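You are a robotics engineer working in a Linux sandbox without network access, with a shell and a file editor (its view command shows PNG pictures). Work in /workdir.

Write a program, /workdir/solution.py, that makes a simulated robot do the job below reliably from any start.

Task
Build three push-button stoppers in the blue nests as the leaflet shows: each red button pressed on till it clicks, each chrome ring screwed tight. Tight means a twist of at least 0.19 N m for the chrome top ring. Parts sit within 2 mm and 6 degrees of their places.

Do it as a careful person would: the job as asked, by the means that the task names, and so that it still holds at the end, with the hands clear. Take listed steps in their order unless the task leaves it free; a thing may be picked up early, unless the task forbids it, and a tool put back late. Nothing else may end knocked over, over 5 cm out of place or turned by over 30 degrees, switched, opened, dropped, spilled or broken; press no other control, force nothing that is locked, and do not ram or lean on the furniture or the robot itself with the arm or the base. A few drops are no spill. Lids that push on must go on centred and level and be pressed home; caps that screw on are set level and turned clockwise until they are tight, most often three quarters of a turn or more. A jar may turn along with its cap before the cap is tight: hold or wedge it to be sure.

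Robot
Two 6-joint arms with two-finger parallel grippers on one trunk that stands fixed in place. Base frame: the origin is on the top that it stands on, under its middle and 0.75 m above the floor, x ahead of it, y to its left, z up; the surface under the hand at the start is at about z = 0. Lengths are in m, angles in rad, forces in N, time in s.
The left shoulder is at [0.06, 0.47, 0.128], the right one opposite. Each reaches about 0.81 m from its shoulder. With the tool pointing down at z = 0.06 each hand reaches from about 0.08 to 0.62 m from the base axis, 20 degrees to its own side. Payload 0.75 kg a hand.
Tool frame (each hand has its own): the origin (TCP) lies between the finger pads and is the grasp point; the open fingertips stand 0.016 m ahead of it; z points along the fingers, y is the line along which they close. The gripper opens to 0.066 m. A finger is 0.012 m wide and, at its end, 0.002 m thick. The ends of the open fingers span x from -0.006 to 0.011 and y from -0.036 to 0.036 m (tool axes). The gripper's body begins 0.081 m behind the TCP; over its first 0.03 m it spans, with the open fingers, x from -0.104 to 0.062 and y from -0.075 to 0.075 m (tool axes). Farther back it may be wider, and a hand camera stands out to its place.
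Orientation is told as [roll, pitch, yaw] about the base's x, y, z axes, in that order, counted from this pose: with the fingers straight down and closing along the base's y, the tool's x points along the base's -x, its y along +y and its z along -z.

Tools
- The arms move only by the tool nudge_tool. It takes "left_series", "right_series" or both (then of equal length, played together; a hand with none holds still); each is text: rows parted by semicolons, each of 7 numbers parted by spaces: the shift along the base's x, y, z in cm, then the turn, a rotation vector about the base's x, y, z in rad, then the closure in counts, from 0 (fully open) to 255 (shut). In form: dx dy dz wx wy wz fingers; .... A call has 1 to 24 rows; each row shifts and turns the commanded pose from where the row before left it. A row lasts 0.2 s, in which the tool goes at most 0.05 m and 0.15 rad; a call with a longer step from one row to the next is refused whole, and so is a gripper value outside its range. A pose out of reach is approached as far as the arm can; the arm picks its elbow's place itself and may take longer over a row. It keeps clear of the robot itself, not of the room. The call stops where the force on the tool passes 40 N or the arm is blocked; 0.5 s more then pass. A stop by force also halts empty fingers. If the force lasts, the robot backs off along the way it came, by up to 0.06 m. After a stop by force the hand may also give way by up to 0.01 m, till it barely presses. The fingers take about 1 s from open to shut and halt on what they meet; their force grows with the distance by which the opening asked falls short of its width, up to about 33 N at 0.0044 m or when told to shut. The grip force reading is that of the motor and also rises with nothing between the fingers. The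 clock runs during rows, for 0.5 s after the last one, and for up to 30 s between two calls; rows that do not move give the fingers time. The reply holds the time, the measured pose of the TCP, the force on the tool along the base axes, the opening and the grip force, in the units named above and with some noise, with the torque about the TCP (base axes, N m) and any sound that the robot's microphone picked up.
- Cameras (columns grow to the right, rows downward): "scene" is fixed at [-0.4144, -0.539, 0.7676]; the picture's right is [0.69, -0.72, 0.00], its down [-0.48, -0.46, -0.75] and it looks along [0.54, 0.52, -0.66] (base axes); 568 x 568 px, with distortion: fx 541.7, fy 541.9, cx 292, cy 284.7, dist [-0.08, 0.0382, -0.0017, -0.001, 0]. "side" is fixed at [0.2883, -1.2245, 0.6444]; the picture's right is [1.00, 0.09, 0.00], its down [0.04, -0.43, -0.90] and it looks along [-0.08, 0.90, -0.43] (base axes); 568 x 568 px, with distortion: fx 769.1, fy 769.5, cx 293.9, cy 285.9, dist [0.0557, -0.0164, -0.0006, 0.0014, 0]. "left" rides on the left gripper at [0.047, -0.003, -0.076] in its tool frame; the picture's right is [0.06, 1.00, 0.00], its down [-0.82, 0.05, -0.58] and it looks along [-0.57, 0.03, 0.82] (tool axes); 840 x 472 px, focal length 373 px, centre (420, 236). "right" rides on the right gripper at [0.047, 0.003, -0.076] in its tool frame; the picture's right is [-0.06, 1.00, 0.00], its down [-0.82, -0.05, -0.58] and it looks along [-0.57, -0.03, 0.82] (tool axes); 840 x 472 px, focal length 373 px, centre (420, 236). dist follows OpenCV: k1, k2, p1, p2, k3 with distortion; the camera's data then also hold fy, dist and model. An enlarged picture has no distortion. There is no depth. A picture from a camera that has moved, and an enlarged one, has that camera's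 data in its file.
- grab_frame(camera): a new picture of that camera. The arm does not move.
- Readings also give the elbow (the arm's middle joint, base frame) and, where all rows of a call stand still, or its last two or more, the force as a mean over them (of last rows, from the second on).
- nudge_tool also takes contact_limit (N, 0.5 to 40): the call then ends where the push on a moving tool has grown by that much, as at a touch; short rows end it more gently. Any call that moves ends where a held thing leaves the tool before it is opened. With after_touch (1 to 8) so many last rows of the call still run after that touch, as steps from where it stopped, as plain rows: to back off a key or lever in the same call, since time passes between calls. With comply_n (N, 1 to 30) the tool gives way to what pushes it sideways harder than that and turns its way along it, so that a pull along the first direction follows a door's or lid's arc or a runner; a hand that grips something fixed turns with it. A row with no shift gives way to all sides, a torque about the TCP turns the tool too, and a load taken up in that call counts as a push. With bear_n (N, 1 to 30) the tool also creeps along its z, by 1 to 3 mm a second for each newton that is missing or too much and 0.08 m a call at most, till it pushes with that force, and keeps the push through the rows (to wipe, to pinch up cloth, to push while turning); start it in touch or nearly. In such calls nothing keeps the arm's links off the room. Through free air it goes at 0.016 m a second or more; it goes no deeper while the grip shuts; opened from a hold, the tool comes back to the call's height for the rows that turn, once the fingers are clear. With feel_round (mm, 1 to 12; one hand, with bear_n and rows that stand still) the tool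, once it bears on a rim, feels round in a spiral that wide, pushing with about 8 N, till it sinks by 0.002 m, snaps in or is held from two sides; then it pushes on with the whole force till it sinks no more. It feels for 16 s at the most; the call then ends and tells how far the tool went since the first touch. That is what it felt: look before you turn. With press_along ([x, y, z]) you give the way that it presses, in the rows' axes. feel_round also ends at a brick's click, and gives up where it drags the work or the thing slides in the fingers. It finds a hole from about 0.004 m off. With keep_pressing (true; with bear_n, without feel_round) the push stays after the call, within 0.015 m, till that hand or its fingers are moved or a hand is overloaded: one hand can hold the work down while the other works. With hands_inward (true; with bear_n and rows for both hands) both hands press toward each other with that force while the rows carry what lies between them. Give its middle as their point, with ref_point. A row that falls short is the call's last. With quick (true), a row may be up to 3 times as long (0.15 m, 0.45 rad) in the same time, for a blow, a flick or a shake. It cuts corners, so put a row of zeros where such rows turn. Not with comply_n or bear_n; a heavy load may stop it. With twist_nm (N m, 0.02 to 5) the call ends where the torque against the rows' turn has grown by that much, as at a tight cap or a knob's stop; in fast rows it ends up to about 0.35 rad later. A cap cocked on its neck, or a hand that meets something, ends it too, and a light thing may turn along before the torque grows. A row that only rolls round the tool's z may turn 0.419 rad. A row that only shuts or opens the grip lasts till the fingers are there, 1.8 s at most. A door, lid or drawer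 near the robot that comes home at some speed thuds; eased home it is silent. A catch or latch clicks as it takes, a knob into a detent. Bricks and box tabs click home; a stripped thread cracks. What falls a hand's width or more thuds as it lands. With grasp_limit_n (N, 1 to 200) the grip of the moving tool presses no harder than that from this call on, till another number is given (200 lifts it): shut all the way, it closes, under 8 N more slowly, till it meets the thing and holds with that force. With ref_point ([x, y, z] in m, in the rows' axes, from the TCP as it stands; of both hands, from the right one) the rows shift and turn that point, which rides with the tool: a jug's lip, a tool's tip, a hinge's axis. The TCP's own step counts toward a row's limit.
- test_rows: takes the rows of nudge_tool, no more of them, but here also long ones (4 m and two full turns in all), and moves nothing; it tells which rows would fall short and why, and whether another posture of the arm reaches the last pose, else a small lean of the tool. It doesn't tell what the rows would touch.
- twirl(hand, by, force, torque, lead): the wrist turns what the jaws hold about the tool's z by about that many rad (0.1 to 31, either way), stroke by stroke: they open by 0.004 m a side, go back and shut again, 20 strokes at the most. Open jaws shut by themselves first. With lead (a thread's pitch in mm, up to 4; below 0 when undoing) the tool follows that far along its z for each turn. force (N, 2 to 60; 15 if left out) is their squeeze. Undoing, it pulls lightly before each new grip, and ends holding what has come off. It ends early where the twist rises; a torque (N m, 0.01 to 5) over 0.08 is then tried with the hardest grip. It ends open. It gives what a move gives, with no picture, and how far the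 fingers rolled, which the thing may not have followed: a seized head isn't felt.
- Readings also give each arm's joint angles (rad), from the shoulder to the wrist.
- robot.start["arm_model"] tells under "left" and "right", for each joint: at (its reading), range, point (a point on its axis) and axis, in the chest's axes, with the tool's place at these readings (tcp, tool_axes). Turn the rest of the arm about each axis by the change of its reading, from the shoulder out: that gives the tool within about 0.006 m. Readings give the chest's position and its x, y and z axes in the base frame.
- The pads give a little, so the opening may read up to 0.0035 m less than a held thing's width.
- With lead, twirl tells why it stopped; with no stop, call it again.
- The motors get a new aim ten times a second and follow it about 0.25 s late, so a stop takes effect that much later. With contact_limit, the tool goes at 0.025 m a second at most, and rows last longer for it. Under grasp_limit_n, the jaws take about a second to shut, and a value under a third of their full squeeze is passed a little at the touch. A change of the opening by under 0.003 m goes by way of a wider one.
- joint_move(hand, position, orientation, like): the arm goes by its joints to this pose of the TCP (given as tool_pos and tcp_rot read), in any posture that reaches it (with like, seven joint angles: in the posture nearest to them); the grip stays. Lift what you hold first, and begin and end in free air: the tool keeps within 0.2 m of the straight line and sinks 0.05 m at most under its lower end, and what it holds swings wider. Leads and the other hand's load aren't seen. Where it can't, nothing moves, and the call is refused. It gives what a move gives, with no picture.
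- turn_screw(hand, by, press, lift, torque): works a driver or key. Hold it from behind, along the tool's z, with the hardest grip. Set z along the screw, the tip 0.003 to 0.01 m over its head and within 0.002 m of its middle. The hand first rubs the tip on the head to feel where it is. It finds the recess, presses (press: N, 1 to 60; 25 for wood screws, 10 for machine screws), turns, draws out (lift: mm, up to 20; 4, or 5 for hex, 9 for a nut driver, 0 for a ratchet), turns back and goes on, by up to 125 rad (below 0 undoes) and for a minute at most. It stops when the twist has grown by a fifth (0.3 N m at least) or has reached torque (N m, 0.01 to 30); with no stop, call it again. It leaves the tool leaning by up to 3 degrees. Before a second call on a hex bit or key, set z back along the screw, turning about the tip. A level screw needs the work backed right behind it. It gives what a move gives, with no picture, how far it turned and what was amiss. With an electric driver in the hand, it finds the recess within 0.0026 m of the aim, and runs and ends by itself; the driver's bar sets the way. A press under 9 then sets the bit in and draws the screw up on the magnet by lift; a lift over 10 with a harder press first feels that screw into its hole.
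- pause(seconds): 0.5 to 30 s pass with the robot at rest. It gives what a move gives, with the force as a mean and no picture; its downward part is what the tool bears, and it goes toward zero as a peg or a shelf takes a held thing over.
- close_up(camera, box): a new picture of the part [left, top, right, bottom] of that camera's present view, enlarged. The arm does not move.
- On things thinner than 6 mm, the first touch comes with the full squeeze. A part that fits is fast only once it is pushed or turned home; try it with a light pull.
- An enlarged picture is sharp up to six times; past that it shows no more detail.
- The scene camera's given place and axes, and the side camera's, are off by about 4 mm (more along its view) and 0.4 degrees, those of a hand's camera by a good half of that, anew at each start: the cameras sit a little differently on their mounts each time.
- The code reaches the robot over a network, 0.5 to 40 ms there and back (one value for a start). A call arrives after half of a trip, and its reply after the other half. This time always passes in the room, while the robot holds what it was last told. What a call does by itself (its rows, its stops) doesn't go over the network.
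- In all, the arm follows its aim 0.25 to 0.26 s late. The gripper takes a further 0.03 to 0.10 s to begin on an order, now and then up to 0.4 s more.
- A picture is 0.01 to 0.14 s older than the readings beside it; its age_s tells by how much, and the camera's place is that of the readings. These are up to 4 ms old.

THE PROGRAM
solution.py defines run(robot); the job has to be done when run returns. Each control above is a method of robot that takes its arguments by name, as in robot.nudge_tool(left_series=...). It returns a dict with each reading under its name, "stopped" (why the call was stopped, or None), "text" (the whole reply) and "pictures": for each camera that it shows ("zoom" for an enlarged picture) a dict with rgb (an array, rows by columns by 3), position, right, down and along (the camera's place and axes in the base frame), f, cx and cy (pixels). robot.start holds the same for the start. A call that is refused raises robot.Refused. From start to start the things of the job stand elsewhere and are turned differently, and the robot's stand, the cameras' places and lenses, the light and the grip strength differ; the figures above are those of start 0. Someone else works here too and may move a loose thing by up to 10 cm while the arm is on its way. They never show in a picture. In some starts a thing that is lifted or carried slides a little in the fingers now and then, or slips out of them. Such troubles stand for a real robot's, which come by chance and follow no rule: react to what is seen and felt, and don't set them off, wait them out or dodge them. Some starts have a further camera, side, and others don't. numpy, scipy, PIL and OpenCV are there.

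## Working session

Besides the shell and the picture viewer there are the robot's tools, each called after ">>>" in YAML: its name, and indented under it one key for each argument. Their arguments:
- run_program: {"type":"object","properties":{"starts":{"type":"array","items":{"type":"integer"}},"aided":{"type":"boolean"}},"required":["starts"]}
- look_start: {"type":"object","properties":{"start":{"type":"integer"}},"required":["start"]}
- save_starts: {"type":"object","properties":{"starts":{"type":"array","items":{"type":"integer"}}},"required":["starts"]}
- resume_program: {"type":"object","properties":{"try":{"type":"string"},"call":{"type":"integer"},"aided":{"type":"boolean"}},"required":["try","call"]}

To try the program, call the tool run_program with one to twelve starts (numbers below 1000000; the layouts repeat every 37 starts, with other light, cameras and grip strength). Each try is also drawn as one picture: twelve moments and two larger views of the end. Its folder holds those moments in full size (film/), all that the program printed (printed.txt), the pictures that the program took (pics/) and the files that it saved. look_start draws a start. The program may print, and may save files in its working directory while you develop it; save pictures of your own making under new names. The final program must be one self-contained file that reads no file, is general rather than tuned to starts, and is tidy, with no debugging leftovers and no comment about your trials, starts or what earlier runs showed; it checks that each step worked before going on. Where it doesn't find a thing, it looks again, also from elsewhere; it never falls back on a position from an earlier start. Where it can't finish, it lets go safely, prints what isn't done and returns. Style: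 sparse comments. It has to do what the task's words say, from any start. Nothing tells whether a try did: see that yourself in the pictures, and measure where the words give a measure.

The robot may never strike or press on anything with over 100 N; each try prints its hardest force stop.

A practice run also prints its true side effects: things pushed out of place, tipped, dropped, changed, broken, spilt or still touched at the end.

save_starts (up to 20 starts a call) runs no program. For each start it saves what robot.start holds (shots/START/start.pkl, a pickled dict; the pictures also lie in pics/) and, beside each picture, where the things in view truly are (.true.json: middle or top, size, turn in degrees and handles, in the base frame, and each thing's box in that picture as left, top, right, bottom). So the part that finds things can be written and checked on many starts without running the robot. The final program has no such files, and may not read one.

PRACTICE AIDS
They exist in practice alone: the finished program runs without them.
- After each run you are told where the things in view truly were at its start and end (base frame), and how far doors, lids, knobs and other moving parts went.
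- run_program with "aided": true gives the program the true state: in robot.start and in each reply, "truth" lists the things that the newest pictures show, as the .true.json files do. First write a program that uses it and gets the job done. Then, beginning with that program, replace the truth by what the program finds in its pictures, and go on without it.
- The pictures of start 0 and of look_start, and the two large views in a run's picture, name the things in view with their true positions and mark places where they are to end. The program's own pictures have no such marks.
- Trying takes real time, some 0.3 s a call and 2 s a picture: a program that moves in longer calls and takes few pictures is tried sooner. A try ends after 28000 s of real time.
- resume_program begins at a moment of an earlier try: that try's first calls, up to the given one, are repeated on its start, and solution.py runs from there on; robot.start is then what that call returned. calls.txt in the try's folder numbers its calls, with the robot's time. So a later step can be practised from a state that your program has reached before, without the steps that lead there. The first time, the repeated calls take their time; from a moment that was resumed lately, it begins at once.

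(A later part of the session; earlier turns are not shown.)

>>> run_program:
  starts: [18,1,2,4,6,7,10,13]
  aided: true

```text
start 18: the program ran to its end; ended at 2156 s after 1359 calls; force stops 1, the hardest at 50 N; side effects: none; picture: runs/020_start18/film.png
truly, at the start (base frame, m): white stopper valve middle [0.218, 0.474, 0.031], turned -128.0 degrees; orange valve gasket middle [0.365, 0.37, 0.036], turned -90.0 degrees; black stopper body middle [0.437, 0.212, 0.021], turned -123.0 degrees; small steel spring middle [0.164, -0.237, 0.011], turned 46.0 degrees; white stopper valve middle [0.435, 0.384, 0.031], turned 160.0 degrees; orange valve gasket middle [0.365, 0.3, 0.036], turned -90.0 degrees; black stopper body middle [0.408, 0.052, 0.021], turned -102.0 degrees; small steel spring middle [0.364, -0.139, 0.008], turned -1.0 degrees; white stopper valve middle [0.5, 0.469, 0.031], turned 56.0 degrees; orange valve gasket middle [0.365, 0.23, 0.036], turned -90.0 degrees; black stopper body middle [0.19, 0.1, 0.021], turned -124.0 degrees; small steel spring middle [0.28, -0.297, 0.011], turned -176.0 degrees; red push button middle [0.304, -0.421, 0.008], turned 10.0 degrees; chrome top ring middle [0.436, -0.129, 0.01], turned 135.0 degrees; red push button middle [0.432, -0.217, 0.008], turned 168.0 degrees; chrome top ring middle [0.507, -0.371, 0.01], turned -74.0 degrees
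truly, at the end (base frame, m): white stopper valve middle [0.325, 0.02, 0.041], turned 31.0 degrees; orange valve gasket middle [0.325, 0.105, 0.016], turned -109.0 degrees; black stopper body middle [0.322, 0.105, 0.039], turned -89.0 degrees; small steel spring middle [0.325, -0.065, 0.051], turned 29.0 degrees; white stopper valve middle [0.326, 0.105, 0.041], turned 153.0 degrees; orange valve gasket middle [0.325, 0.019, 0.016], turned -38.0 degrees; black stopper body middle [0.321, -0.066, 0.039], turned -93.0 degrees; small steel spring middle [0.325, 0.019, 0.051], turned -39.0 degrees; white stopper valve middle [0.325, -0.065, 0.041], turned 22.0 degrees; orange valve gasket middle [0.325, -0.065, 0.016], turned -26.0 degrees; black stopper body middle [0.322, 0.02, 0.039], turned -92.0 degrees; small steel spring middle [0.315, -0.123, 0.008], turned -92.0 degrees; red push button middle [0.344, -0.1, 0.018], turned 5.0 degrees; chrome top ring middle [0.326, 0.019, 0.061], turned 16.0 degrees; red push button middle [0.325, 0.02, 0.07], turned -163.0 degrees; chrome top ring middle [0.325, -0.066, 0.061], turned -173.0 degrees
[116] the left arm was stopped on its way: injected slip
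[208] the fingers met something beside a valve
[303] the fingers met something beside a valve
[326] the fingers met something beside a valve
[519] the left arm was stopped on its way: injected slip
[673] the left arm was stopped on its way: injected slip
[848] the right arm was stopped on its way: injected slip
[877] a spring is out of reach
[882] a spring is not where it was
[885] a spring is not where it was
[929] a spring is not where it was
[931] a spring is not where it was
[933] a spring is not where it was
[967] a spring is not where it was
[970] a spring is out of reach
[976] a spring is not where it was
[979] a spring is not where it was
[981] a spring is not where it was
[1003] the right hand was stopped
[1024] the fingers met something beside a spring
[1043] the fingers met something beside a spring
[1049] a spring is not where it was
[1067] the fingers met something beside a spring
[1088] the right arm was stopped on its way: injected slip
[1156] a ring is not where it was
[1175] the right arm was stopped on its way: injected slip
[1359] Not done: stopper 3 lacks its spring, button, ring
end 1359 2155.6

start 1: the program ran to its end; ended at 1222 s after 842 calls; force stops 0; side effects: none; picture: runs/020_start1/film.png
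truly, at the start (base frame, m): white stopper valve middle [0.278, 0.446, 0.031], turned -67.0 degrees; orange valve gasket middle [0.315, 0.32, 0.036], turned -90.0 degrees; black stopper body middle [0.184, 0.261, 0.021], turned 69.0 degrees; small steel spring middle [0.311, -0.395, 0.017], turned -164.0 degrees; white stopper valve middle [0.091, 0.037, 0.031], turned 1.0 degrees; orange valve gasket middle [0.315, 0.25, 0.036], turned -90.0 degrees; black stopper body middle [0.407, 0.094, 0.021], turned -65.0 degrees; small steel spring middle [0.412, -0.019, 0.011], turned -179.0 degrees; white stopper valve middle [0.431, -0.085, 0.031], turned -116.0 degrees; orange valve gasket middle [0.315, 0.18, 0.036], turned -90.0 degrees; black stopper body middle [0.469, 0.309, 0.021], turned 134.0 degrees; small steel spring middle [0.12, -0.076, 0.011], turned 153.0 degrees; red push button middle [0.159, 0.047, 0.008], turned -164.0 degrees; chrome top ring middle [0.381, -0.44, 0.01], turned -120.0 degrees; red push button middle [0.345, -0.07, 0.008], turned -34.0 degrees; chrome top ring middle [0.435, -0.303, 0.01], turned -118.0 degrees
truly, at the end (base frame, m): white stopper valve middle [0.275, -0.03, 0.041], turned -39.0 degrees; orange valve gasket middle [0.276, -0.03, 0.016], turned 28.0 degrees; black stopper body middle [0.228, 0.315, 0.021], turned -101.0 degrees; small steel spring middle [0.311, -0.395, 0.017], turned -164.0 degrees; white stopper valve middle [0.275, -0.115, 0.041], turned -16.0 degrees; orange valve gasket middle [0.275, -0.116, 0.016], turned 129.0 degrees; black stopper body middle [0.271, -0.116, 0.039], turned -93.0 degrees; small steel spring middle [0.275, -0.03, 0.051], turned 106.0 degrees; white stopper valve middle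 [0.464, -0.08, 0.01], turned -16.0 degrees; orange valve gasket middle [0.29, 0.184, 0.007], turned -66.0 degrees; black stopper body middle [0.271, -0.03, 0.039], turned -92.0 degrees; small steel spring middle [0.275, -0.116, 0.051], turned 87.0 degrees; red push button middle [0.275, -0.03, 0.07], turned 120.0 degrees; chrome top ring middle [0.227, -0.264, 0.01], turned -116.0 degrees; red push button middle [0.345, -0.075, 0.008], turned -35.0 degrees; chrome top ring middle [0.275, -0.031, 0.061], turned 110.0 degrees
[78] the right arm was stopped on its way: injected slip
[80] a valve is out of reach
[155] a valve is out of reach
[159] a valve is out of reach
[163] a valve is out of reach
[167] a valve is out of reach
[171] a valve is out of reach
[175] a valve is out of reach
[179] a valve is out of reach
[183] a valve is out of reach
[187] a valve is out of reach
[191] a valve is out of reach
[195] a valve is out of reach
[199] a valve is out of reach
[203] a valve is out of reach
[207] a valve is out of reach
[211] a valve is out of reach
[215] a valve is out of reach
[237] the left arm was stopped on its way: injected slip
[325] the left arm was stopped on its way: injected slip
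[398] a body does not lie as expected
[460] the right arm was stopped on its way: injected slip
[474] a spring was not gripped well
[480] a spring is not where it was
[518] a spring is not where it was
[578] the right arm was stopped on its way: injected slip
[657] the right arm was stopped on its way: injected slip
[842] Not done: stopper 3 lacks its valve, gasket, body, spring, button, ring
end 842 1222.3

start 2: the program ran to its end; ended at 3798 s after 1541 calls; force stops 0; side effects: none; picture: runs/020_start2/film.png
truly, at the start (base frame, m): white stopper valve middle [0.224, 0.453, 0.031], turned 172.0 degrees; orange valve gasket middle [0.365, 0.37, 0.036], turned -90.0 degrees; black stopper body middle [0.13, 0.1, 0.021], turned 37.0 degrees; small steel spring middle [0.46, 0.138, 0.011], turned 22.0 degrees; white stopper valve middle [0.442, 0.445, 0.031], turned 59.0 degrees; orange valve gasket middle [0.365, 0.3, 0.036], turned -90.0 degrees; black stopper body middle [0.235, 0.332, 0.021], turned -111.0 degrees; small steel spring middle [0.285, -0.159, 0.011], turned 170.0 degrees; white stopper valve middle [0.432, 0.086, 0.031], turned -170.0 degrees; orange valve gasket middle [0.365, 0.23, 0.036], turned -90.0 degrees; black stopper body middle [0.498, 0.356, 0.021], turned -15.0 degrees; small steel spring middle [0.254, -0.2, 0.011], turned 10.0 degrees; red push button middle [0.437, -0.139, 0.008], turned 141.0 degrees; chrome top ring middle [0.438, 0.022, 0.01], turned 84.0 degrees; red push button middle [0.362, -0.439, 0.008], turned 3.0 degrees; chrome top ring middle [0.11, -0.076, 0.01], turned 41.0 degrees
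truly, at the end (base frame, m): white stopper valve middle [0.326, 0.02, 0.041], turned -9.0 degrees; orange valve gasket middle [0.365, 0.37, 0.036], turned -90.0 degrees; black stopper body middle [0.13, 0.1, 0.021], turned 37.0 degrees; small steel spring middle [0.46, 0.138, 0.011], turned 22.0 degrees; white stopper valve middle [0.325, -0.065, 0.041], turned 40.0 degrees; orange valve gasket middle [0.365, 0.3, 0.036], turned -90.0 degrees; black stopper body middle [0.235, 0.332, 0.021], turned -111.0 degrees; small steel spring middle [0.285, -0.159, 0.011], turned 170.0 degrees; white stopper valve middle [0.346, -0.031, 0.015], turned 97.0 degrees; orange valve gasket middle [0.365, 0.23, 0.036], turned -90.0 degrees; black stopper body middle [0.498, 0.356, 0.021], turned -15.0 degrees; small steel spring middle [0.254, -0.2, 0.011], turned 10.0 degrees; red push button middle [0.437, -0.139, 0.008], turned 141.0 degrees; chrome top ring middle [0.438, 0.022, 0.01], turned 84.0 degrees; red push button middle [0.362, -0.439, 0.008], turned 3.0 degrees; chrome top ring middle [0.11, -0.076, 0.01], turned 41.0 degrees
[83] the left arm was stopped on its way: injected slip
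[233] a valve is not where it was
[310] a valve is not where it was
[385] a valve is not where it was
[462] a valve is not where it was
[543] a valve is not where it was
[619] a valve is not where it was
[704] a valve is not where it was
[779] a valve is not where it was
[856] a valve is not where it was
[933] a valve is not where it was
[1009] a valve is not where it was
[1086] a valve is not where it was
[1167] a valve is not where it was
[1243] a valve is not where it was
[1320] a valve is not where it was
[1401] a valve is not where it was
[1478] a valve is not where it was
[1478] a gasket is out of reach
[1478] a gasket is out of reach
[1478] a gasket is out of reach
[1478] a gasket is out of reach
[1478] a gasket is out of reach
[1478] a gasket is out of reach
[1478] a gasket is out of reach
[1484] a gasket is out of reach
[1504] a gasket is out of reach
[1504] a gasket is out of reach
[1504] a gasket is out of reach
[1506] a gasket is out of reach
[1508] a gasket is out of reach
[1528] a gasket is out of reach
[1528] a gasket is out of reach
[1530] a gasket is out of reach
[1532] a gasket is out of reach
[1534] a gasket is out of reach
[1536] a gasket is out of reach
[1538] a gasket is out of reach
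[1541] Not done: stopper 1 lacks its gasket, body, spring, button, ring
[1541] Not done: stopper 2 lacks its gasket, body, spring, button, ring
[1541] Not done: stopper 3 lacks its valve, gasket, body, spring, button, ring
end 1541 3798.2

start 4: the program ran to its end; ended at 1952 s after 942 calls; force stops 0; side effects: none; picture: runs/020_start4/film.png
truly, at the start (base frame, m): white stopper valve middle [0.428, 0.376, 0.031], turned -66.0 degrees; orange valve gasket middle [0.365, 0.42, 0.036], turned -90.0 degrees; black stopper body middle [0.44, 0.531, 0.021], turned -112.0 degrees; small steel spring middle [0.426, -0.375, 0.011], turned 6.0 degrees; white stopper valve middle [0.323, 0.546, 0.031], turned -35.0 degrees; orange valve gasket middle [0.365, 0.35, 0.036], turned -90.0 degrees; black stopper body middle [0.234, 0.25, 0.021], turned 97.0 degrees; small steel spring middle [0.193, -0.061, 0.011], turned 7.0 degrees; white stopper valve middle [0.43, 0.281, 0.031], turned -21.0 degrees; orange valve gasket middle [0.365, 0.28, 0.036], turned -90.0 degrees; black stopper body middle [0.19, 0.083, 0.021], turned -60.0 degrees; small steel spring middle [0.573, -0.215, 0.011], turned -69.0 degrees; red push button middle [0.47, -0.007, 0.008], turned -139.0 degrees; chrome top ring middle [0.208, -0.155, 0.01], turned -133.0 degrees; red push button middle [0.292, -0.142, 0.008], turned 131.0 degrees; chrome top ring middle [0.14, -0.343, 0.01], turned -87.0 degrees
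truly, at the end (base frame, m): white stopper valve middle [0.325, -0.015, 0.041], turned -109.0 degrees; orange valve gasket middle [0.325, 0.155, 0.016], turned -35.0 degrees; black stopper body middle [0.322, -0.016, 0.039], turned -90.0 degrees; small steel spring middle [0.426, -0.375, 0.011], turned 6.0 degrees; white stopper valve middle [0.325, 0.07, 0.041], turned -49.0 degrees; orange valve gasket middle [0.325, 0.07, 0.016], turned -5.0 degrees; black stopper body middle [0.32, 0.07, 0.039], turned -90.0 degrees; small steel spring middle [0.193, -0.061, 0.011], turned 7.0 degrees; white stopper valve middle [0.325, 0.155, 0.041], turned -107.0 degrees; orange valve gasket middle [0.326, -0.015, 0.016], turned 124.0 degrees; black stopper body middle [0.321, 0.155, 0.039], turned -91.0 degrees; small steel spring middle [0.573, -0.215, 0.011], turned -69.0 degrees; red push button middle [0.47, -0.007, 0.008], turned -139.0 degrees; chrome top ring middle [0.208, -0.155, 0.01], turned -133.0 degrees; red push button middle [0.292, -0.142, 0.008], turned 131.0 degrees; chrome top ring middle [0.14, -0.343, 0.01], turned -87.0 degrees
[87] the left arm was stopped on its way: injected slip
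[289] the left arm was stopped on its way: injected slip
[415] the left arm was stopped on its way: injected slip
[420] a body is not where it was
[557] a body is not where it was
[636] a body is not where it was
[708] a body is not where it was
[780] a body is not where it was
[903] a spring is out of reach
[903] a spring is out of reach
[903] a spring is out of reach
[905] a spring is out of reach
[907] a spring is not where it was
[909] a spring is out of reach
[911] a spring is out of reach
[916] a spring is out of reach
[916] a spring is out of reach
[919] a spring is not where it was
[919] a spring is out of reach
[921] a spring is out of reach
[923] a spring is out of reach
[928] a spring is out of reach
[931] a spring is not where it was
[931] a spring is out of reach
[936] a spring is out of reach
[939] a spring is not where it was
[939] a spring is out of reach
[939] a spring is out of reach
[942] Not done: stopper 1 lacks its spring, button, ring
[942] Not done: stopper 2 lacks its spring, button, ring
[942] Not done: stopper 3 lacks its spring, button, ring
end 942 1951.6

start 6: the program ran to its end; ended at 6600 s after 4373 calls; force stops 0; side effects: none; picture: runs/020_start6/film.png
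truly, at the start (base frame, m): white stopper valve middle [0.14, 0.139, 0.031], turned 161.0 degrees; orange valve gasket middle [0.315, 0.42, 0.036], turned -90.0 degrees; black stopper body middle [0.461, 0.511, 0.021], turned 136.0 degrees; small steel spring middle [0.108, -0.206, 0.011], turned 96.0 degrees; white stopper valve middle [0.2, 0.281, 0.031], turned 69.0 degrees; orange valve gasket middle [0.315, 0.35, 0.036], turned -90.0 degrees; black stopper body middle [0.223, 0.409, 0.021], turned -136.0 degrees; small steel spring middle [0.191, 0.024, 0.011], turned -34.0 degrees; white stopper valve middle [0.14, 0.077, 0.031], turned 55.0 degrees; orange valve gasket middle [0.315, 0.28, 0.036], turned -90.0 degrees; black stopper body middle [0.384, 0.092, 0.021], turned -95.0 degrees; small steel spring middle [0.406, 0.001, 0.011], turned 81.0 degrees; red push button middle [0.331, -0.006, 0.008], turned 85.0 degrees; chrome top ring middle [0.497, -0.156, 0.01], turned 25.0 degrees; red push button middle [0.412, -0.404, 0.008], turned -37.0 degrees; chrome top ring middle [0.211, -0.394, 0.01], turned -75.0 degrees
truly, at the end (base frame, m): white stopper valve middle [0.344, 0.011, 0.015], turned 88.0 degrees; orange valve gasket middle [0.276, 0.069, 0.016], turned -47.0 degrees; black stopper body middle [0.271, 0.07, 0.039], turned -90.0 degrees; small steel spring middle [0.275, -0.016, 0.049], turned 30.0 degrees; white stopper valve middle [0.276, 0.07, 0.041], turned 130.0 degrees; orange valve gasket middle [0.325, 0.01, 0.021], turned 83.0 degrees; black stopper body middle [0.271, -0.015, 0.037], turned -90.0 degrees; small steel spring middle [0.191, 0.024, 0.011], turned -34.0 degrees; white stopper valve middle [0.275, 0.155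, 0.041], turned 71.0 degrees; orange valve gasket middle [0.275, 0.154, 0.016], turned -79.0 degrees; black stopper body middle [0.337, 0.048, 0.027], turned -96.0 degrees; small steel spring middle [0.369, -0.01, 0.011], turned 53.0 degrees; red push button middle [0.333, -0.007, 0.008], turned 86.0 degrees; chrome top ring middle [0.497, -0.156, 0.01], turned 25.0 degrees; red push button middle [0.242, -0.138, 0.008], turned 137.0 degrees; chrome top ring middle [0.211, -0.394, 0.01], turned -75.0 degrees
[84] the left arm was stopped on its way: injected slip
[273] the left arm was stopped on its way: injected slip
[402] the left arm was stopped on its way: injected slip
[541] a body does not go in
[588] a body does not lie as expected
[715] a body is not where it was
[785] a body is not where it was
[855] a body is not where it was
[925] a body is not where it was
[962] a body is not where it was
[999] a body is not where it was
[1070] a body is not where it was
[1141] a body is not where it was
[1212] a body is not where it was
[1249] a body is not where it was
[1319] a body is not where it was
[1356] a body is not where it was
[1393] a body is not where it was
[1463] a body is not where it was
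[1533] a body is not where it was
[1555] the right arm was stopped on its way: injected slip
[1585] a spring is out of reach
[1585] a spring is out of reach
[1587] a spring is out of reach
[1587] a spring is out of reach
[1590] a spring is not where it was
[1590] a spring is out of reach
[1590] a spring is out of reach
[1592] a spring is out of reach
[1592] a spring is out of reach
[1595] a spring is not where it was
[1595] a spring is out of reach
[1595] a spring is out of reach
[1597] a spring is not where it was
[1597] a spring is out of reach
[1597] a spring is out of reach
[1600] a spring is not where it was
[1602] a spring is out of reach
[1602] a spring is out of reach
[1623] the right arm was stopped on its way: injected slip
[1767] a button does not go in
[1910] a button does not go in
[2054] a button does not go in
[2199] a button does not go in
[2350] a button does not go in
[2497] a button does not go in
[2640] a button does not go in
[2785] a button does not go in
[2926] a button does not go in
[3069] a button does not go in
[3221] a button does not go in
[3362] a button does not go in
[3501] a button does not go in
[3642] a button does not go in
[3794] a button does not go in
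[3933] a button does not go in
[4075] a button does not go in
[4227] a button does not go in
[4370] a button does not go in
[4373] Not done: stopper 1 lacks its button, ring
[4373] Not done: stopper 2 lacks its spring, button, ring
[4373] Not done: stopper 3 lacks its body, spring, button, ring
end 4373 6600.3

start 7: the program ran to its end; ended at 2645 s after 1408 calls; force stops 0; side effects: none; picture: runs/020_start7/film.png
truly, at the start (base frame, m): white stopper valve middle [0.21, 0.22, 0.031], turned 138.0 degrees; orange valve gasket middle [0.365, 0.37, 0.036], turned -90.0 degrees; black stopper body middle [0.444, 0.436, 0.021], turned 18.0 degrees; small steel spring middle [0.284, -0.266, 0.011], turned -127.0 degrees; white stopper valve middle [0.101, 0.263, 0.031], turned 95.0 degrees; orange valve gasket middle [0.365, 0.3, 0.036], turned -90.0 degrees; black stopper body middle [0.426, 0.049, 0.021], turned -11.0 degrees; small steel spring middle [0.246, -0.264, 0.011], turned -3.0 degrees; white stopper valve middle [0.474, 0.314, 0.031], turned 78.0 degrees; orange valve gasket middle [0.365, 0.23, 0.036], turned -90.0 degrees; black stopper body middle [0.2, 0.447, 0.021], turned 3.0 degrees; small steel spring middle [0.478, -0.02, 0.011], turned 160.0 degrees; red push button middle [0.446, -0.198, 0.008], turned 95.0 degrees; chrome top ring middle [0.1, -0.03, 0.01], turned 14.0 degrees; red push button middle [0.423, -0.065, 0.008], turned 136.0 degrees; chrome top ring middle [0.397, -0.46, 0.01], turned -44.0 degrees
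truly, at the end (base frame, m): white stopper valve middle [0.326, 0.02, 0.041], turned 18.0 degrees; orange valve gasket middle [0.326, 0.105, 0.016], turned -118.0 degrees; black stopper body middle [0.321, -0.066, 0.039], turned -93.0 degrees; small steel spring middle [0.259, -0.146, 0.011], turned -126.0 degrees; white stopper valve middle [0.325, 0.105, 0.041], turned -40.0 degrees; orange valve gasket middle [0.326, 0.02, 0.016], turned -1.0 degrees; black stopper body middle [0.322, 0.02, 0.039], turned -90.0 degrees; small steel spring middle [0.325, -0.066, 0.051], turned 27.0 degrees; white stopper valve middle [0.325, -0.065, 0.041], turned 63.0 degrees; orange valve gasket middle [0.325, -0.066, 0.016], turned 178.0 degrees; black stopper body middle [0.2, 0.447, 0.021], turned 3.0 degrees; small steel spring middle [0.326, 0.02, 0.051], turned 173.0 degrees; red push button middle [0.325, -0.065, 0.07], turned 111.0 degrees; chrome top ring middle [0.1, -0.03, 0.01], turned 14.0 degrees; red push button middle [0.326, 0.02, 0.07], turned 91.0 degrees; chrome top ring middle [0.245, -0.253, 0.01], turned 6.0 degrees
[110] a valve is not where it was
[131] the left arm was stopped on its way: injected slip
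[303] the left arm was stopped on its way: injected slip
[332] the left arm cannot reach that far
[457] the right arm was stopped on its way: injected slip
[474] a body was not gripped well
[533] a body was not gripped well
[605] a body does not lie as expected
[661] a body does not lie as expected
[680] a body was not gripped well
[698] a body was not gripped well
[721] a body was not gripped well
[755] a body was not gripped well
[795] a body was not gripped well
[826] a body was not gripped well
[843] a body was not gripped well
[862] a body was not gripped well
[892] a body was not gripped well
[911] a body was not gripped well
[935] a body was not gripped well
[935] a spring is out of reach
[935] a spring is out of reach
[935] a spring is out of reach
[940] a spring is out of reach
[943] a spring is out of reach
[945] a spring is not where it was
[953] a spring is out of reach
[953] a spring is out of reach
[956] a spring is not where it was
[958] a spring is not where it was
[962] a spring is out of reach
[965] a spring is out of reach
[967] a spring is not where it was
[994] the right arm was stopped on its way: injected slip
[1078] the right arm was stopped on its way: injected slip
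[1157] the right arm was stopped on its way: injected slip
[1408] Not done: stopper 2 lacks its ring
[1408] Not done: stopper 3 lacks its body, spring, button, ring
end 1408 2644.6

start 10: the program ran to its end; ended at 1989 s after 1377 calls; force stops 0; side effects: none; picture: runs/020_start10/film.png
truly, at the start (base frame, m): white stopper valve middle [0.276, 0.338, 0.031], turned 65.0 degrees; orange valve gasket middle [0.365, 0.37, 0.036], turned -90.0 degrees; black stopper body middle [0.506, 0.341, 0.021], turned -24.0 degrees; small steel spring middle [0.571, -0.375, 0.011], turned 115.0 degrees; white stopper valve middle [0.238, 0.431, 0.031], turned 41.0 degrees; orange valve gasket middle [0.365, 0.3, 0.036], turned -90.0 degrees; black stopper body middle [0.205, 0.266, 0.021], turned 111.0 degrees; small steel spring middle [0.297, -0.31, 0.011], turned 93.0 degrees; white stopper valve middle [0.462, 0.261, 0.031], turned 127.0 degrees; orange valve gasket middle [0.365, 0.23, 0.036], turned -90.0 degrees; black stopper body middle [0.439, 0.161, 0.021], turned -31.0 degrees; small steel spring middle [0.385, -0.27, 0.017], turned -175.0 degrees; red push button middle [0.44, -0.357, 0.008], turned 118.0 degrees; chrome top ring middle [0.151, -0.224, 0.01], turned 111.0 degrees; red push button middle [0.234, -0.14, 0.008], turned -81.0 degrees; chrome top ring middle [0.542, -0.26, 0.01], turned 160.0 degrees
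truly, at the end (base frame, m): white stopper valve middle [0.325, 0.02, 0.041], turned -88.0 degrees; orange valve gasket middle [0.325, 0.104, 0.016], turned -41.0 degrees; black stopper body middle [0.321, 0.019, 0.039], turned -93.0 degrees; small steel spring middle [0.324, 0.105, 0.051], turned -137.0 degrees; white stopper valve middle [0.325, 0.105, 0.041], turned 24.0 degrees; orange valve gasket middle [0.325, 0.019, 0.016], turned -38.0 degrees; black stopper body middle [0.321, -0.066, 0.039], turned -93.0 degrees; small steel spring middle [0.326, -0.066, 0.051], turned 83.0 degrees; white stopper valve middle [0.325, -0.065, 0.041], turned 116.0 degrees; orange valve gasket middle [0.326, -0.065, 0.016], turned 174.0 degrees; black stopper body middle [0.321, 0.104, 0.039], turned -93.0 degrees; small steel spring middle [0.325, 0.019, 0.051], turned -169.0 degrees; red push button middle [0.325, 0.105, 0.07], turned 9.0 degrees; chrome top ring middle [0.325, 0.019, 0.061], turned -129.0 degrees; red push button middle [0.325, 0.02, 0.07], turned -85.0 degrees; chrome top ring middle [0.325, -0.066, 0.061], turned -95.0 degrees
[80] the left arm was stopped on its way: injected slip
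[262] the left arm was stopped on its way: injected slip
[382] the left arm was stopped on its way: injected slip
[414] a body is not where it was
[416] a body is not where it was
[418] a body is out of reach
[420] a body is not where it was
[422] a body is out of reach
[583] a body is not where it was
[623] a body does not lie as expected
[684] the right arm was stopped on its way: injected slip
[753] a spring is not where it was
[846] the right arm was stopped on its way: injected slip
[982] a button is not where it was
[1099] the right arm was stopped on its way: injected slip
end 1377 1989.3

start 13: the program ran to its end; ended at 2303 s after 1265 calls; force stops 1, the hardest at 44 N; side effects: none; picture: runs/020_start13/film.png
truly, at the start (base frame, m): white stopper valve middle [0.419, 0.106, 0.031], turned -79.0 degrees; orange valve gasket middle [0.365, 0.37, 0.036], turned -90.0 degrees; black stopper body middle [0.283, 0.397, 0.021], turned 115.0 degrees; small steel spring middle [0.223, -0.004, 0.011], turned -176.0 degrees; white stopper valve middle [0.509, 0.344, 0.031], turned -115.0 degrees; orange valve gasket middle [0.365, 0.3, 0.036], turned -90.0 degrees; black stopper body middle [0.45, -0.035, 0.021], turned 104.0 degrees; small steel spring middle [0.455, -0.458, 0.011], turned 154.0 degrees; white stopper valve middle [0.184, 0.353, 0.031], turned -24.0 degrees; orange valve gasket middle [0.365, 0.23, 0.036], turned -90.0 degrees; black stopper body middle [0.196, 0.25, 0.021], turned -30.0 degrees; small steel spring middle [0.198, -0.436, 0.011], turned -58.0 degrees; red push button middle [0.432, -0.32, 0.008], turned -39.0 degrees; chrome top ring middle [0.393, -0.419, 0.01], turned 1.0 degrees; red push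 button middle [0.293, -0.254, 0.008], turned -175.0 degrees; chrome top ring middle [0.205, -0.342, 0.01], turned 99.0 degrees
truly, at the end (base frame, m): white stopper valve middle [0.325, 0.104, 0.041], turned 14.0 degrees; orange valve gasket middle [0.324, 0.105, 0.016], turned -78.0 degrees; black stopper body middle [0.321, 0.019, 0.039], turned -90.0 degrees; small steel spring middle [0.11, -0.042, 0.008], turned 111.0 degrees; white stopper valve middle [0.325, -0.066, 0.041], turned -128.0 degrees; orange valve gasket middle [0.325, -0.066, 0.016], turned 126.0 degrees; black stopper body middle [0.138, 0.11, 0.024], turned -143.0 degrees; small steel spring middle [0.455, -0.458, 0.011], turned 154.0 degrees; white stopper valve middle [0.325, 0.02, 0.041], turned -176.0 degrees; orange valve gasket middle [0.325, 0.019, 0.016], turned 32.0 degrees; black stopper body middle [0.321, -0.066, 0.039], turned -93.0 degrees; small steel spring middle [0.325, -0.066, 0.051], turned 105.0 degrees; red push button middle [0.325, -0.066, 0.07], turned -40.0 degrees; chrome top ring middle [0.272, -0.34, 0.01], turned 172.0 degrees; red push button middle [0.296, -0.415, 0.014], turned 82.0 degrees; chrome top ring middle [0.205, -0.343, 0.01], turned 100.0 degrees
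[81] the left arm was stopped on its way: injected slip
[233] a valve is not where it was
[276] a gasket is not where it was
[281] a gasket is not where it was
[286] a gasket is not where it was
[311] the left arm was stopped on its way: injected slip
[316] a gasket is not where it was
[451] the right arm was stopped on its way: injected slip
[593] a body is not where it was
[648] the fingers met something beside a body
[654] a body is not where it was
[664] a body is not where it was
[685] a body was not gripped well
[729] a body is not where it was
[770] a body is not where it was
[780] a body is not where it was
[864] a body is not where it was
[937] a body is not where it was
[947] a body is not where it was
[957] a body is not where it was
[967] a body is not where it was
[977] a body is not where it was
[977] a spring is out of reach
[977] a spring is out of reach
[977] a spring is out of reach
[977] a spring is out of reach
[977] a spring is out of reach
[979] a spring is out of reach
[981] a spring is not where it was
[984] a spring is not where it was
[1008] the right arm was stopped on its way: injected slip
[1011] a spring is out of reach
[1020] a spring is not where it was
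[1025] a spring is not where it was
[1034] a spring is not where it was
[1036] a spring is not where it was
[1079] a spring is not where it was
[1086] a spring is not where it was
[1091] a spring is not where it was
[1094] a spring is not where it was
[1097] a spring is not where it was
[1122] the right arm was stopped on its way: injected slip
[1171] the right arm was stopped on its way: injected slip
[1265] Not done: stopper 2 lacks its spring, button, ring
[1265] Not done: stopper 3 lacks its body, spring, button, ring
end 1265 2302.9
```

```bash
cd /workdir; ls; ls src keep dev; wc -l src/*.py
```

```text
dev
keep
pics
runs
shots
solution.py
src
start0
v
dev:
a1.py
a2.py
a3.py
a4.py
b1.py
base0.py
build.sh
c1.py
c2.py
cam0.py
d1.py
d2.py
d3.py
d4.py
d5.py
dim.py
e1.py
err1.py
err2.py
f1.py
f2.py
f3.py
f4.py
f5.py
f6.py
f7.py
f8.py
f9.py
fing.py
geo1.py
h1.py
h2.py
h3.py
holds.pkl
ih.py
j1.py
jig0.py
jigfit.pkl
k0.py
kin.py
lg.py
m1.py
m2.py
m2_old.py
m3.py
m4.py
m5.py
m6.py
m7.py
m8.py
mont.py
n1.py
n2.py
n3.py
n4.py
n5.py
n6.py
n7.py
n8.py
n9.py
notes_.py
obs.py
off.py
p1.py
p2.py
p3.py
p4.py
p5.py
pl.py
pl2.py
rc.py
rs.py
s1.py
st.py
tq.py
tq2.py
tq3.py
up.py

keep:
src_019
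v018.py

src:
dev_drop.py
dev_fault.py
dev_log.py
dev_state.py
m1_geom.py
m2_arm.py
m3_view.py
m4_jig.py
m5_parts.py
m6_station.py
m7_plan.py
m8_job.py
t_asm.py
t_data.py
t_drop.py
t_pos.py
t_step.py
t_tight.py
    18 src/dev_drop.py
    15 src/dev_fault.py
    69 src/dev_log.py
    18 src/dev_state.py
   110 src/m1_geom.py
   141 src/m2_arm.py
   168 src/m3_view.py
   118 src/m4_jig.py
   253 src/m5_parts.py
   305 src/m6_station.py
   196 src/m7_plan.py
   365 src/m8_job.py
   142 src/t_asm.py
    20 src/t_data.py
    36 src/t_drop.py
    26 src/t_pos.py
    21 src/t_step.py
    33 src/t_tight.py
  2054 total
```

```bash
cd /workdir; cat src/m1_geom.py src/m2_arm.py
```

```text
"""Builds three push-button stoppers in the blue nests, in the order of the leaflet."""
from dataclasses import dataclass, replace
from itertools import product

import cv2
import numpy as np
from scipy.optimize import least_squares
from scipy.spatial.transform import Rotation

MM = 1e-3


class Failed(Exception):
    """A step did not work out."""


# ---------------------------------------------------------------- geometry

def shift(x=0., y=0., z=0.):
    pose = np.eye(4)
    pose[:3, 3] = x, y, z
    return pose


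def turn(x=0., y=0., z=0.):
    pose = np.eye(4)
    pose[:3, :3] = cv2.Rodrigues(np.array([x, y, z], float))[0]
    return pose


def inverse(pose):
    return np.linalg.inv(pose)


def carry(pose, points):
    return np.asarray(points, float) @ pose[:3, :3].T + pose[:3, 3]


def step_between(a, b):
    """Shift and rotation vector, in base axes, that take pose a to pose b."""
    return np.r_[b[:3, 3] - a[:3, 3], Rotation.from_matrix(b[:3, :3] @ a[:3, :3].T).as_rotvec()]


def stepped(pose, step):
    out = pose.copy()
    out[:3, :3] = turn(*step[3:])[:3, :3] @ pose[:3, :3]
    out[:3, 3] += step[:3]
    return out


def raised(pose, height):
    return shift(z=height) @ pose


def tool_pose(position, yaw=0., lean=0.):
    """Fingers down; a positive lean points them away from the camera's side."""
    return shift(*position) @ turn(z=yaw) @ turn(y=np.pi - lean)


def heading(vector):
    return np.arctan2(vector[1], vector[0])


def wrapped(angle):
    return (angle + np.pi) % (2 * np.pi) - np.pi


def distance(a, b):
    return np.hypot(a[0] - b[0], a[1] - b[1])


def ramp(x, low, high):
    return np.clip((x - low) / (high - low), 0, 1)


# ---------------------------------------------------------------- kinematics

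SHOULDER = {'left': np.array([.06, .47, .128]), 'right': np.array([.06, -.47, .128])}
JOINT_SIGN = {'left': np.array([-1, 1, 1, -1, 1, -1]), 'right': np.ones(6)}
LINKS = np.array([[0, 0, 0], [.05955, 0, .3], [0, 0, .2], [0, 0, .1], [0, 0, .1048], [0, 0, .095]])
JOINT_AXIS = (2, 1, 1, 2, 1, 2)
JOINT_LOW = np.array([-2.9, -1.7, .5, -2.9, -1.7, -2.93])
JOINT_HIGH = np.array([2.9, 1.15, 2.95, 2.9, 2.1, 2.93])


def forward(hand, q, jacobian=False):
    pose, columns = shift(*SHOULDER[hand]), []
    for angle, axis, link in zip(q, JOINT_AXIS, LINKS):
        columns.append(np.r_[pose[:3, 3], pose[:3, axis]])
        pose = pose @ turn(*np.eye(3)[axis] * angle) @ shift(*link)
    if not jacobian:
        return pose
    points, axes = np.hsplit(np.array(columns), 2)
    return pose, np.r_[np.cross(axes, pose[:3, 3] - points).T, axes.T]


def joints_for(hand, pose):
    """Elbow-up solution, or None if the wrist is out of reach."""
    upper, fore = np.linalg.norm(LINKS[1]), LINKS[2, 2] + LINKS[3, 2]
    crook = np.arctan2(LINKS[1, 0], LINKS[1, 2])
    x, y, z = carry(pose, -LINKS[4] - LINKS[5]) - SHOULDER[hand]
    cosine = (x * x + y * y + z * z - upper ** 2 - fore ** 2) / (2 * upper * fore)
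    if abs(cosine) > 1:
        return None
    bend = np.arccos(cosine)
    waist = np.arctan2(y, x)
    shoulder = np.arctan2(np.hypot(x, y), z) - np.arctan2(fore * np.sin(bend), upper + fore * cosine) - crook
    wrist = (turn(z=waist) @ turn(y=shoulder + bend + crook)).T @ pose
    return np.array([waist, shoulder, bend + crook, np.arctan2(wrist[1, 2], wrist[0, 2]),
                     np.arccos(np.clip(wrist[2, 2], -1, 1)), np.arctan2(wrist[2, 1], -wrist[2, 0])])


# ---------------------------------------------------------------- arms

FULL_OPENING = .066
FINGER_TINT = np.array([1.025, 1.02, .955])
FELT = np.array([0, 1, 1, 0, 1, 0], bool)


def joint_lag(q, slack):
    """How far the command leads each joint; slack runs from -1 to 1 across the band in which friction holds it."""
    droop = np.interp(q[1], [-.45, 0, .2, .6], [-.010, -.014, -.022, -.029])
    friction = np.array([.0025, np.clip(.015 + .011 * q[1], .010, .023), .0075, .003, .0045, .003])
    return np.array([0, droop, -.004, 0, 0, 0]) + slack * friction


class Arm:
    def __init__(self, robot, name):
        self.robot, self.name = robot, name
        self.offset, self.base = np.zeros(6), np.zeros(3)
        self.slack = np.zeros(6)
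        self.closure, self.sounds = 0, ''
        self.read(robot.start)
        picture = robot.start['pictures'][name]
        self.mount = self.stated_mount = inverse(forward(name, self.q)) @ camera_pose(picture)
        grey = np.median(np.r_[picture['rgb'][260:300, 20:120], picture['rgb'][262:290, 720:820]], axis=(0, 1)) + 1
        self.white_balance = grey.mean() / grey * FINGER_TINT

    def read(self, reply):
        """Blends the tool and joint readings, which are rounded independently."""
        value = lambda key: np.array(reply[f'{self.name}_{key}'])
        q = value('joint angles')[[0, 1, 3, 4, 5, 6]] * JOINT_SIGN[self.name]
        told = shift(*value('tool_pos'))
        told[:3, :3] = Rotation.from_euler('xyz', value('tcp_rot')).as_matrix() @ np.diag([-1, 1, -1])
        pose, jacobian = forward(self.name, q, True)
        weight = np.array([7, 7, 7, 1, 1, 1])
        self.q = q + np.linalg.lstsq(np.r_[jacobian * weight[:, None], np.eye(6)],
                                     np.r_[step_between(pose, told) * weight, np.zeros(6)], rcond=None)[0]
        self.width, self.twist = float(value('grip_width')), -value('ft_torque') @ pose[:3, 2]
        self.sounds += str(reply.get('heard', ''))
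        self.force = np.array(reply.get(f'{self.name}_mean force', value('contact_force')))
        torques = -jacobian.T @ np.r_[self.force, value('ft_torque') + np.cross(self.force, .2 * pose[:3, 2])]
        self.effort = (torques + [0, .57, .1, 0, 0, 0]) / [.16, 1.63 + 1.21 * q[1], 1.5, .06, .29, .02]
        return reply

    def pose_at(self, q):
        return shift(*self.base) @ forward(self.name, q + self.offset)

    @property
    def pose(self):
        return self.pose_at(self.q)

    def solve(self, pose):
        q = joints_for(self.name, shift(*-self.base) @ pose)
        if q is None or (q - self.offset < JOINT_LOW).any() or (q - self.offset > JOINT_HIGH).any():
            return None
        return q - self.offset

    def text(self, steps):
        return ';'.join(' '.join(f'{v:.5f}' for v in np.r_[step[:3] * 100, step[3:]]) + f' {self.closure}'
                        for step in steps)

    def send(self, steps, **options):
        before = self.q
        for first in range(0, len(steps), 24):
            series = {f'{self.name}_series': self.text(steps[first:first + 24])}
            reply = self.read(self.robot.nudge_tool(**series, **options))
            if reply['stopped']:
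                break
        sliding = ((self.q - before) * np.sign(self.effort) > .0015) & (abs(self.effort) > .55)
        self.slack = np.where(FELT, np.clip(self.effort * np.where(sliding, 2, 1.1), -1, 1), self.slack)
        return reply

    def command(self, q, slack):
        return forward(self.name, q + joint_lag(q, slack))

    def follow(self, path, rest=2, **options):
        """Plays a path of joint angles, leading each joint by its droop and friction."""
        here, aims = self.q, [self.command(self.q, self.slack)]
        for q in path:
            slack = np.where(abs(q - here) > .001, np.sign(q - here), self.slack)
            if len(aims) == 1 and abs(slack - self.slack)[1:3].max() > .4:
                aims.append(self.command(here, slack))
            aims.append(self.command(q, slack))
            here, self.slack = q, slack
        steps = []
        for a, b in zip(aims, aims[1:]):
            step = step_between(a, b)
            count = int(max(np.linalg.norm(step[:3]) / .048, np.linalg.norm(step[3:]) / .145)) + 1
            steps += [step / count] * count
        return self.send(steps + [np.zeros(6)] * rest, **options)

    def line(self, start, goal, stride):
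        step = step_between(start, goal)
        count = int(max(np.linalg.norm(step[:3]) / stride, np.linalg.norm(step[3:]) / .12)) + 1
        path = [self.solve(stepped(start, step * (k + 1) / count)) for k in range(count)]
        if any(q is None for q in path):
            raise Failed(f'the {self.name} arm cannot reach that far')
        return path

    def move(self, goal, stride=.02, rest=2, **options):
        return self.follow(self.line(self.pose, goal, stride), rest, **options)

    def steer(self, goal, point, **options):
        """One short, exact step that takes a point riding with the tool to where the goal pose puts it.

        Turning rows and reversing joints are less exact, so small errors of either sort are left alone."""
        before, pose = self.q, self.pose
        if np.linalg.norm(step_between(pose, goal)[3:]) < .014:
            goal = shift(*(carry(goal, point) - carry(pose, point)) * [.9, .9, 1]) @ pose
        target = self.line(pose, goal, 1)[-1]
        slack = np.where(abs(target - before) > np.array([1.2, 5, 6, 4, 8, 4]) * 1e-3, np.sign(target - before), self.slack)
        step = step_between(self.command(before, self.slack), self.command(target, slack))
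        if np.linalg.norm(step[:3]) > .045 or np.linalg.norm(step[3:]) > .1:
            return self.move(goal, **options)
        if np.linalg.norm(step[3:]) < .011:
            step[3:] = 0
        reply = self.send([step, np.zeros(6), np.zeros(6)], **options)
        crept = np.clip(slack + (target - self.q) / (joint_lag(target, 1) - joint_lag(target, 0)), -1, 1)
        self.slack = np.where(FELT, self.slack, np.where(abs(self.q - before) > .001, np.sign(self.q - before), crept))
        return reply

    def can_reach(self, goal):
        """Asks the robot, which also knows where the arm would meet its own body."""
        if self.solve(goal) is None:
            return False
        step = step_between(forward(self.name, self.q), forward(self.name, self.solve(goal)))
        reply = self.robot.test_rows(**{f'{self.name}_series': self.text([step])})
        return f'{self.name} hand would fall short' not in reply

    def set_opening(self, width):
        self.closure = int(np.clip(255 * (1 - width / FULL_OPENING), 0, 255))

    def grip(self, width, **options):
        self.set_opening(width)
        return self.send([np.zeros(6)], **options)

    def look(self):
        picture = self.robot.grab_frame(camera=self.name)['pictures'][self.name]
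        q = joints_for(self.name, camera_pose(picture) @ inverse(self.stated_mount))
        return View(self, picture, self.q if q is None else q, self.width)
```

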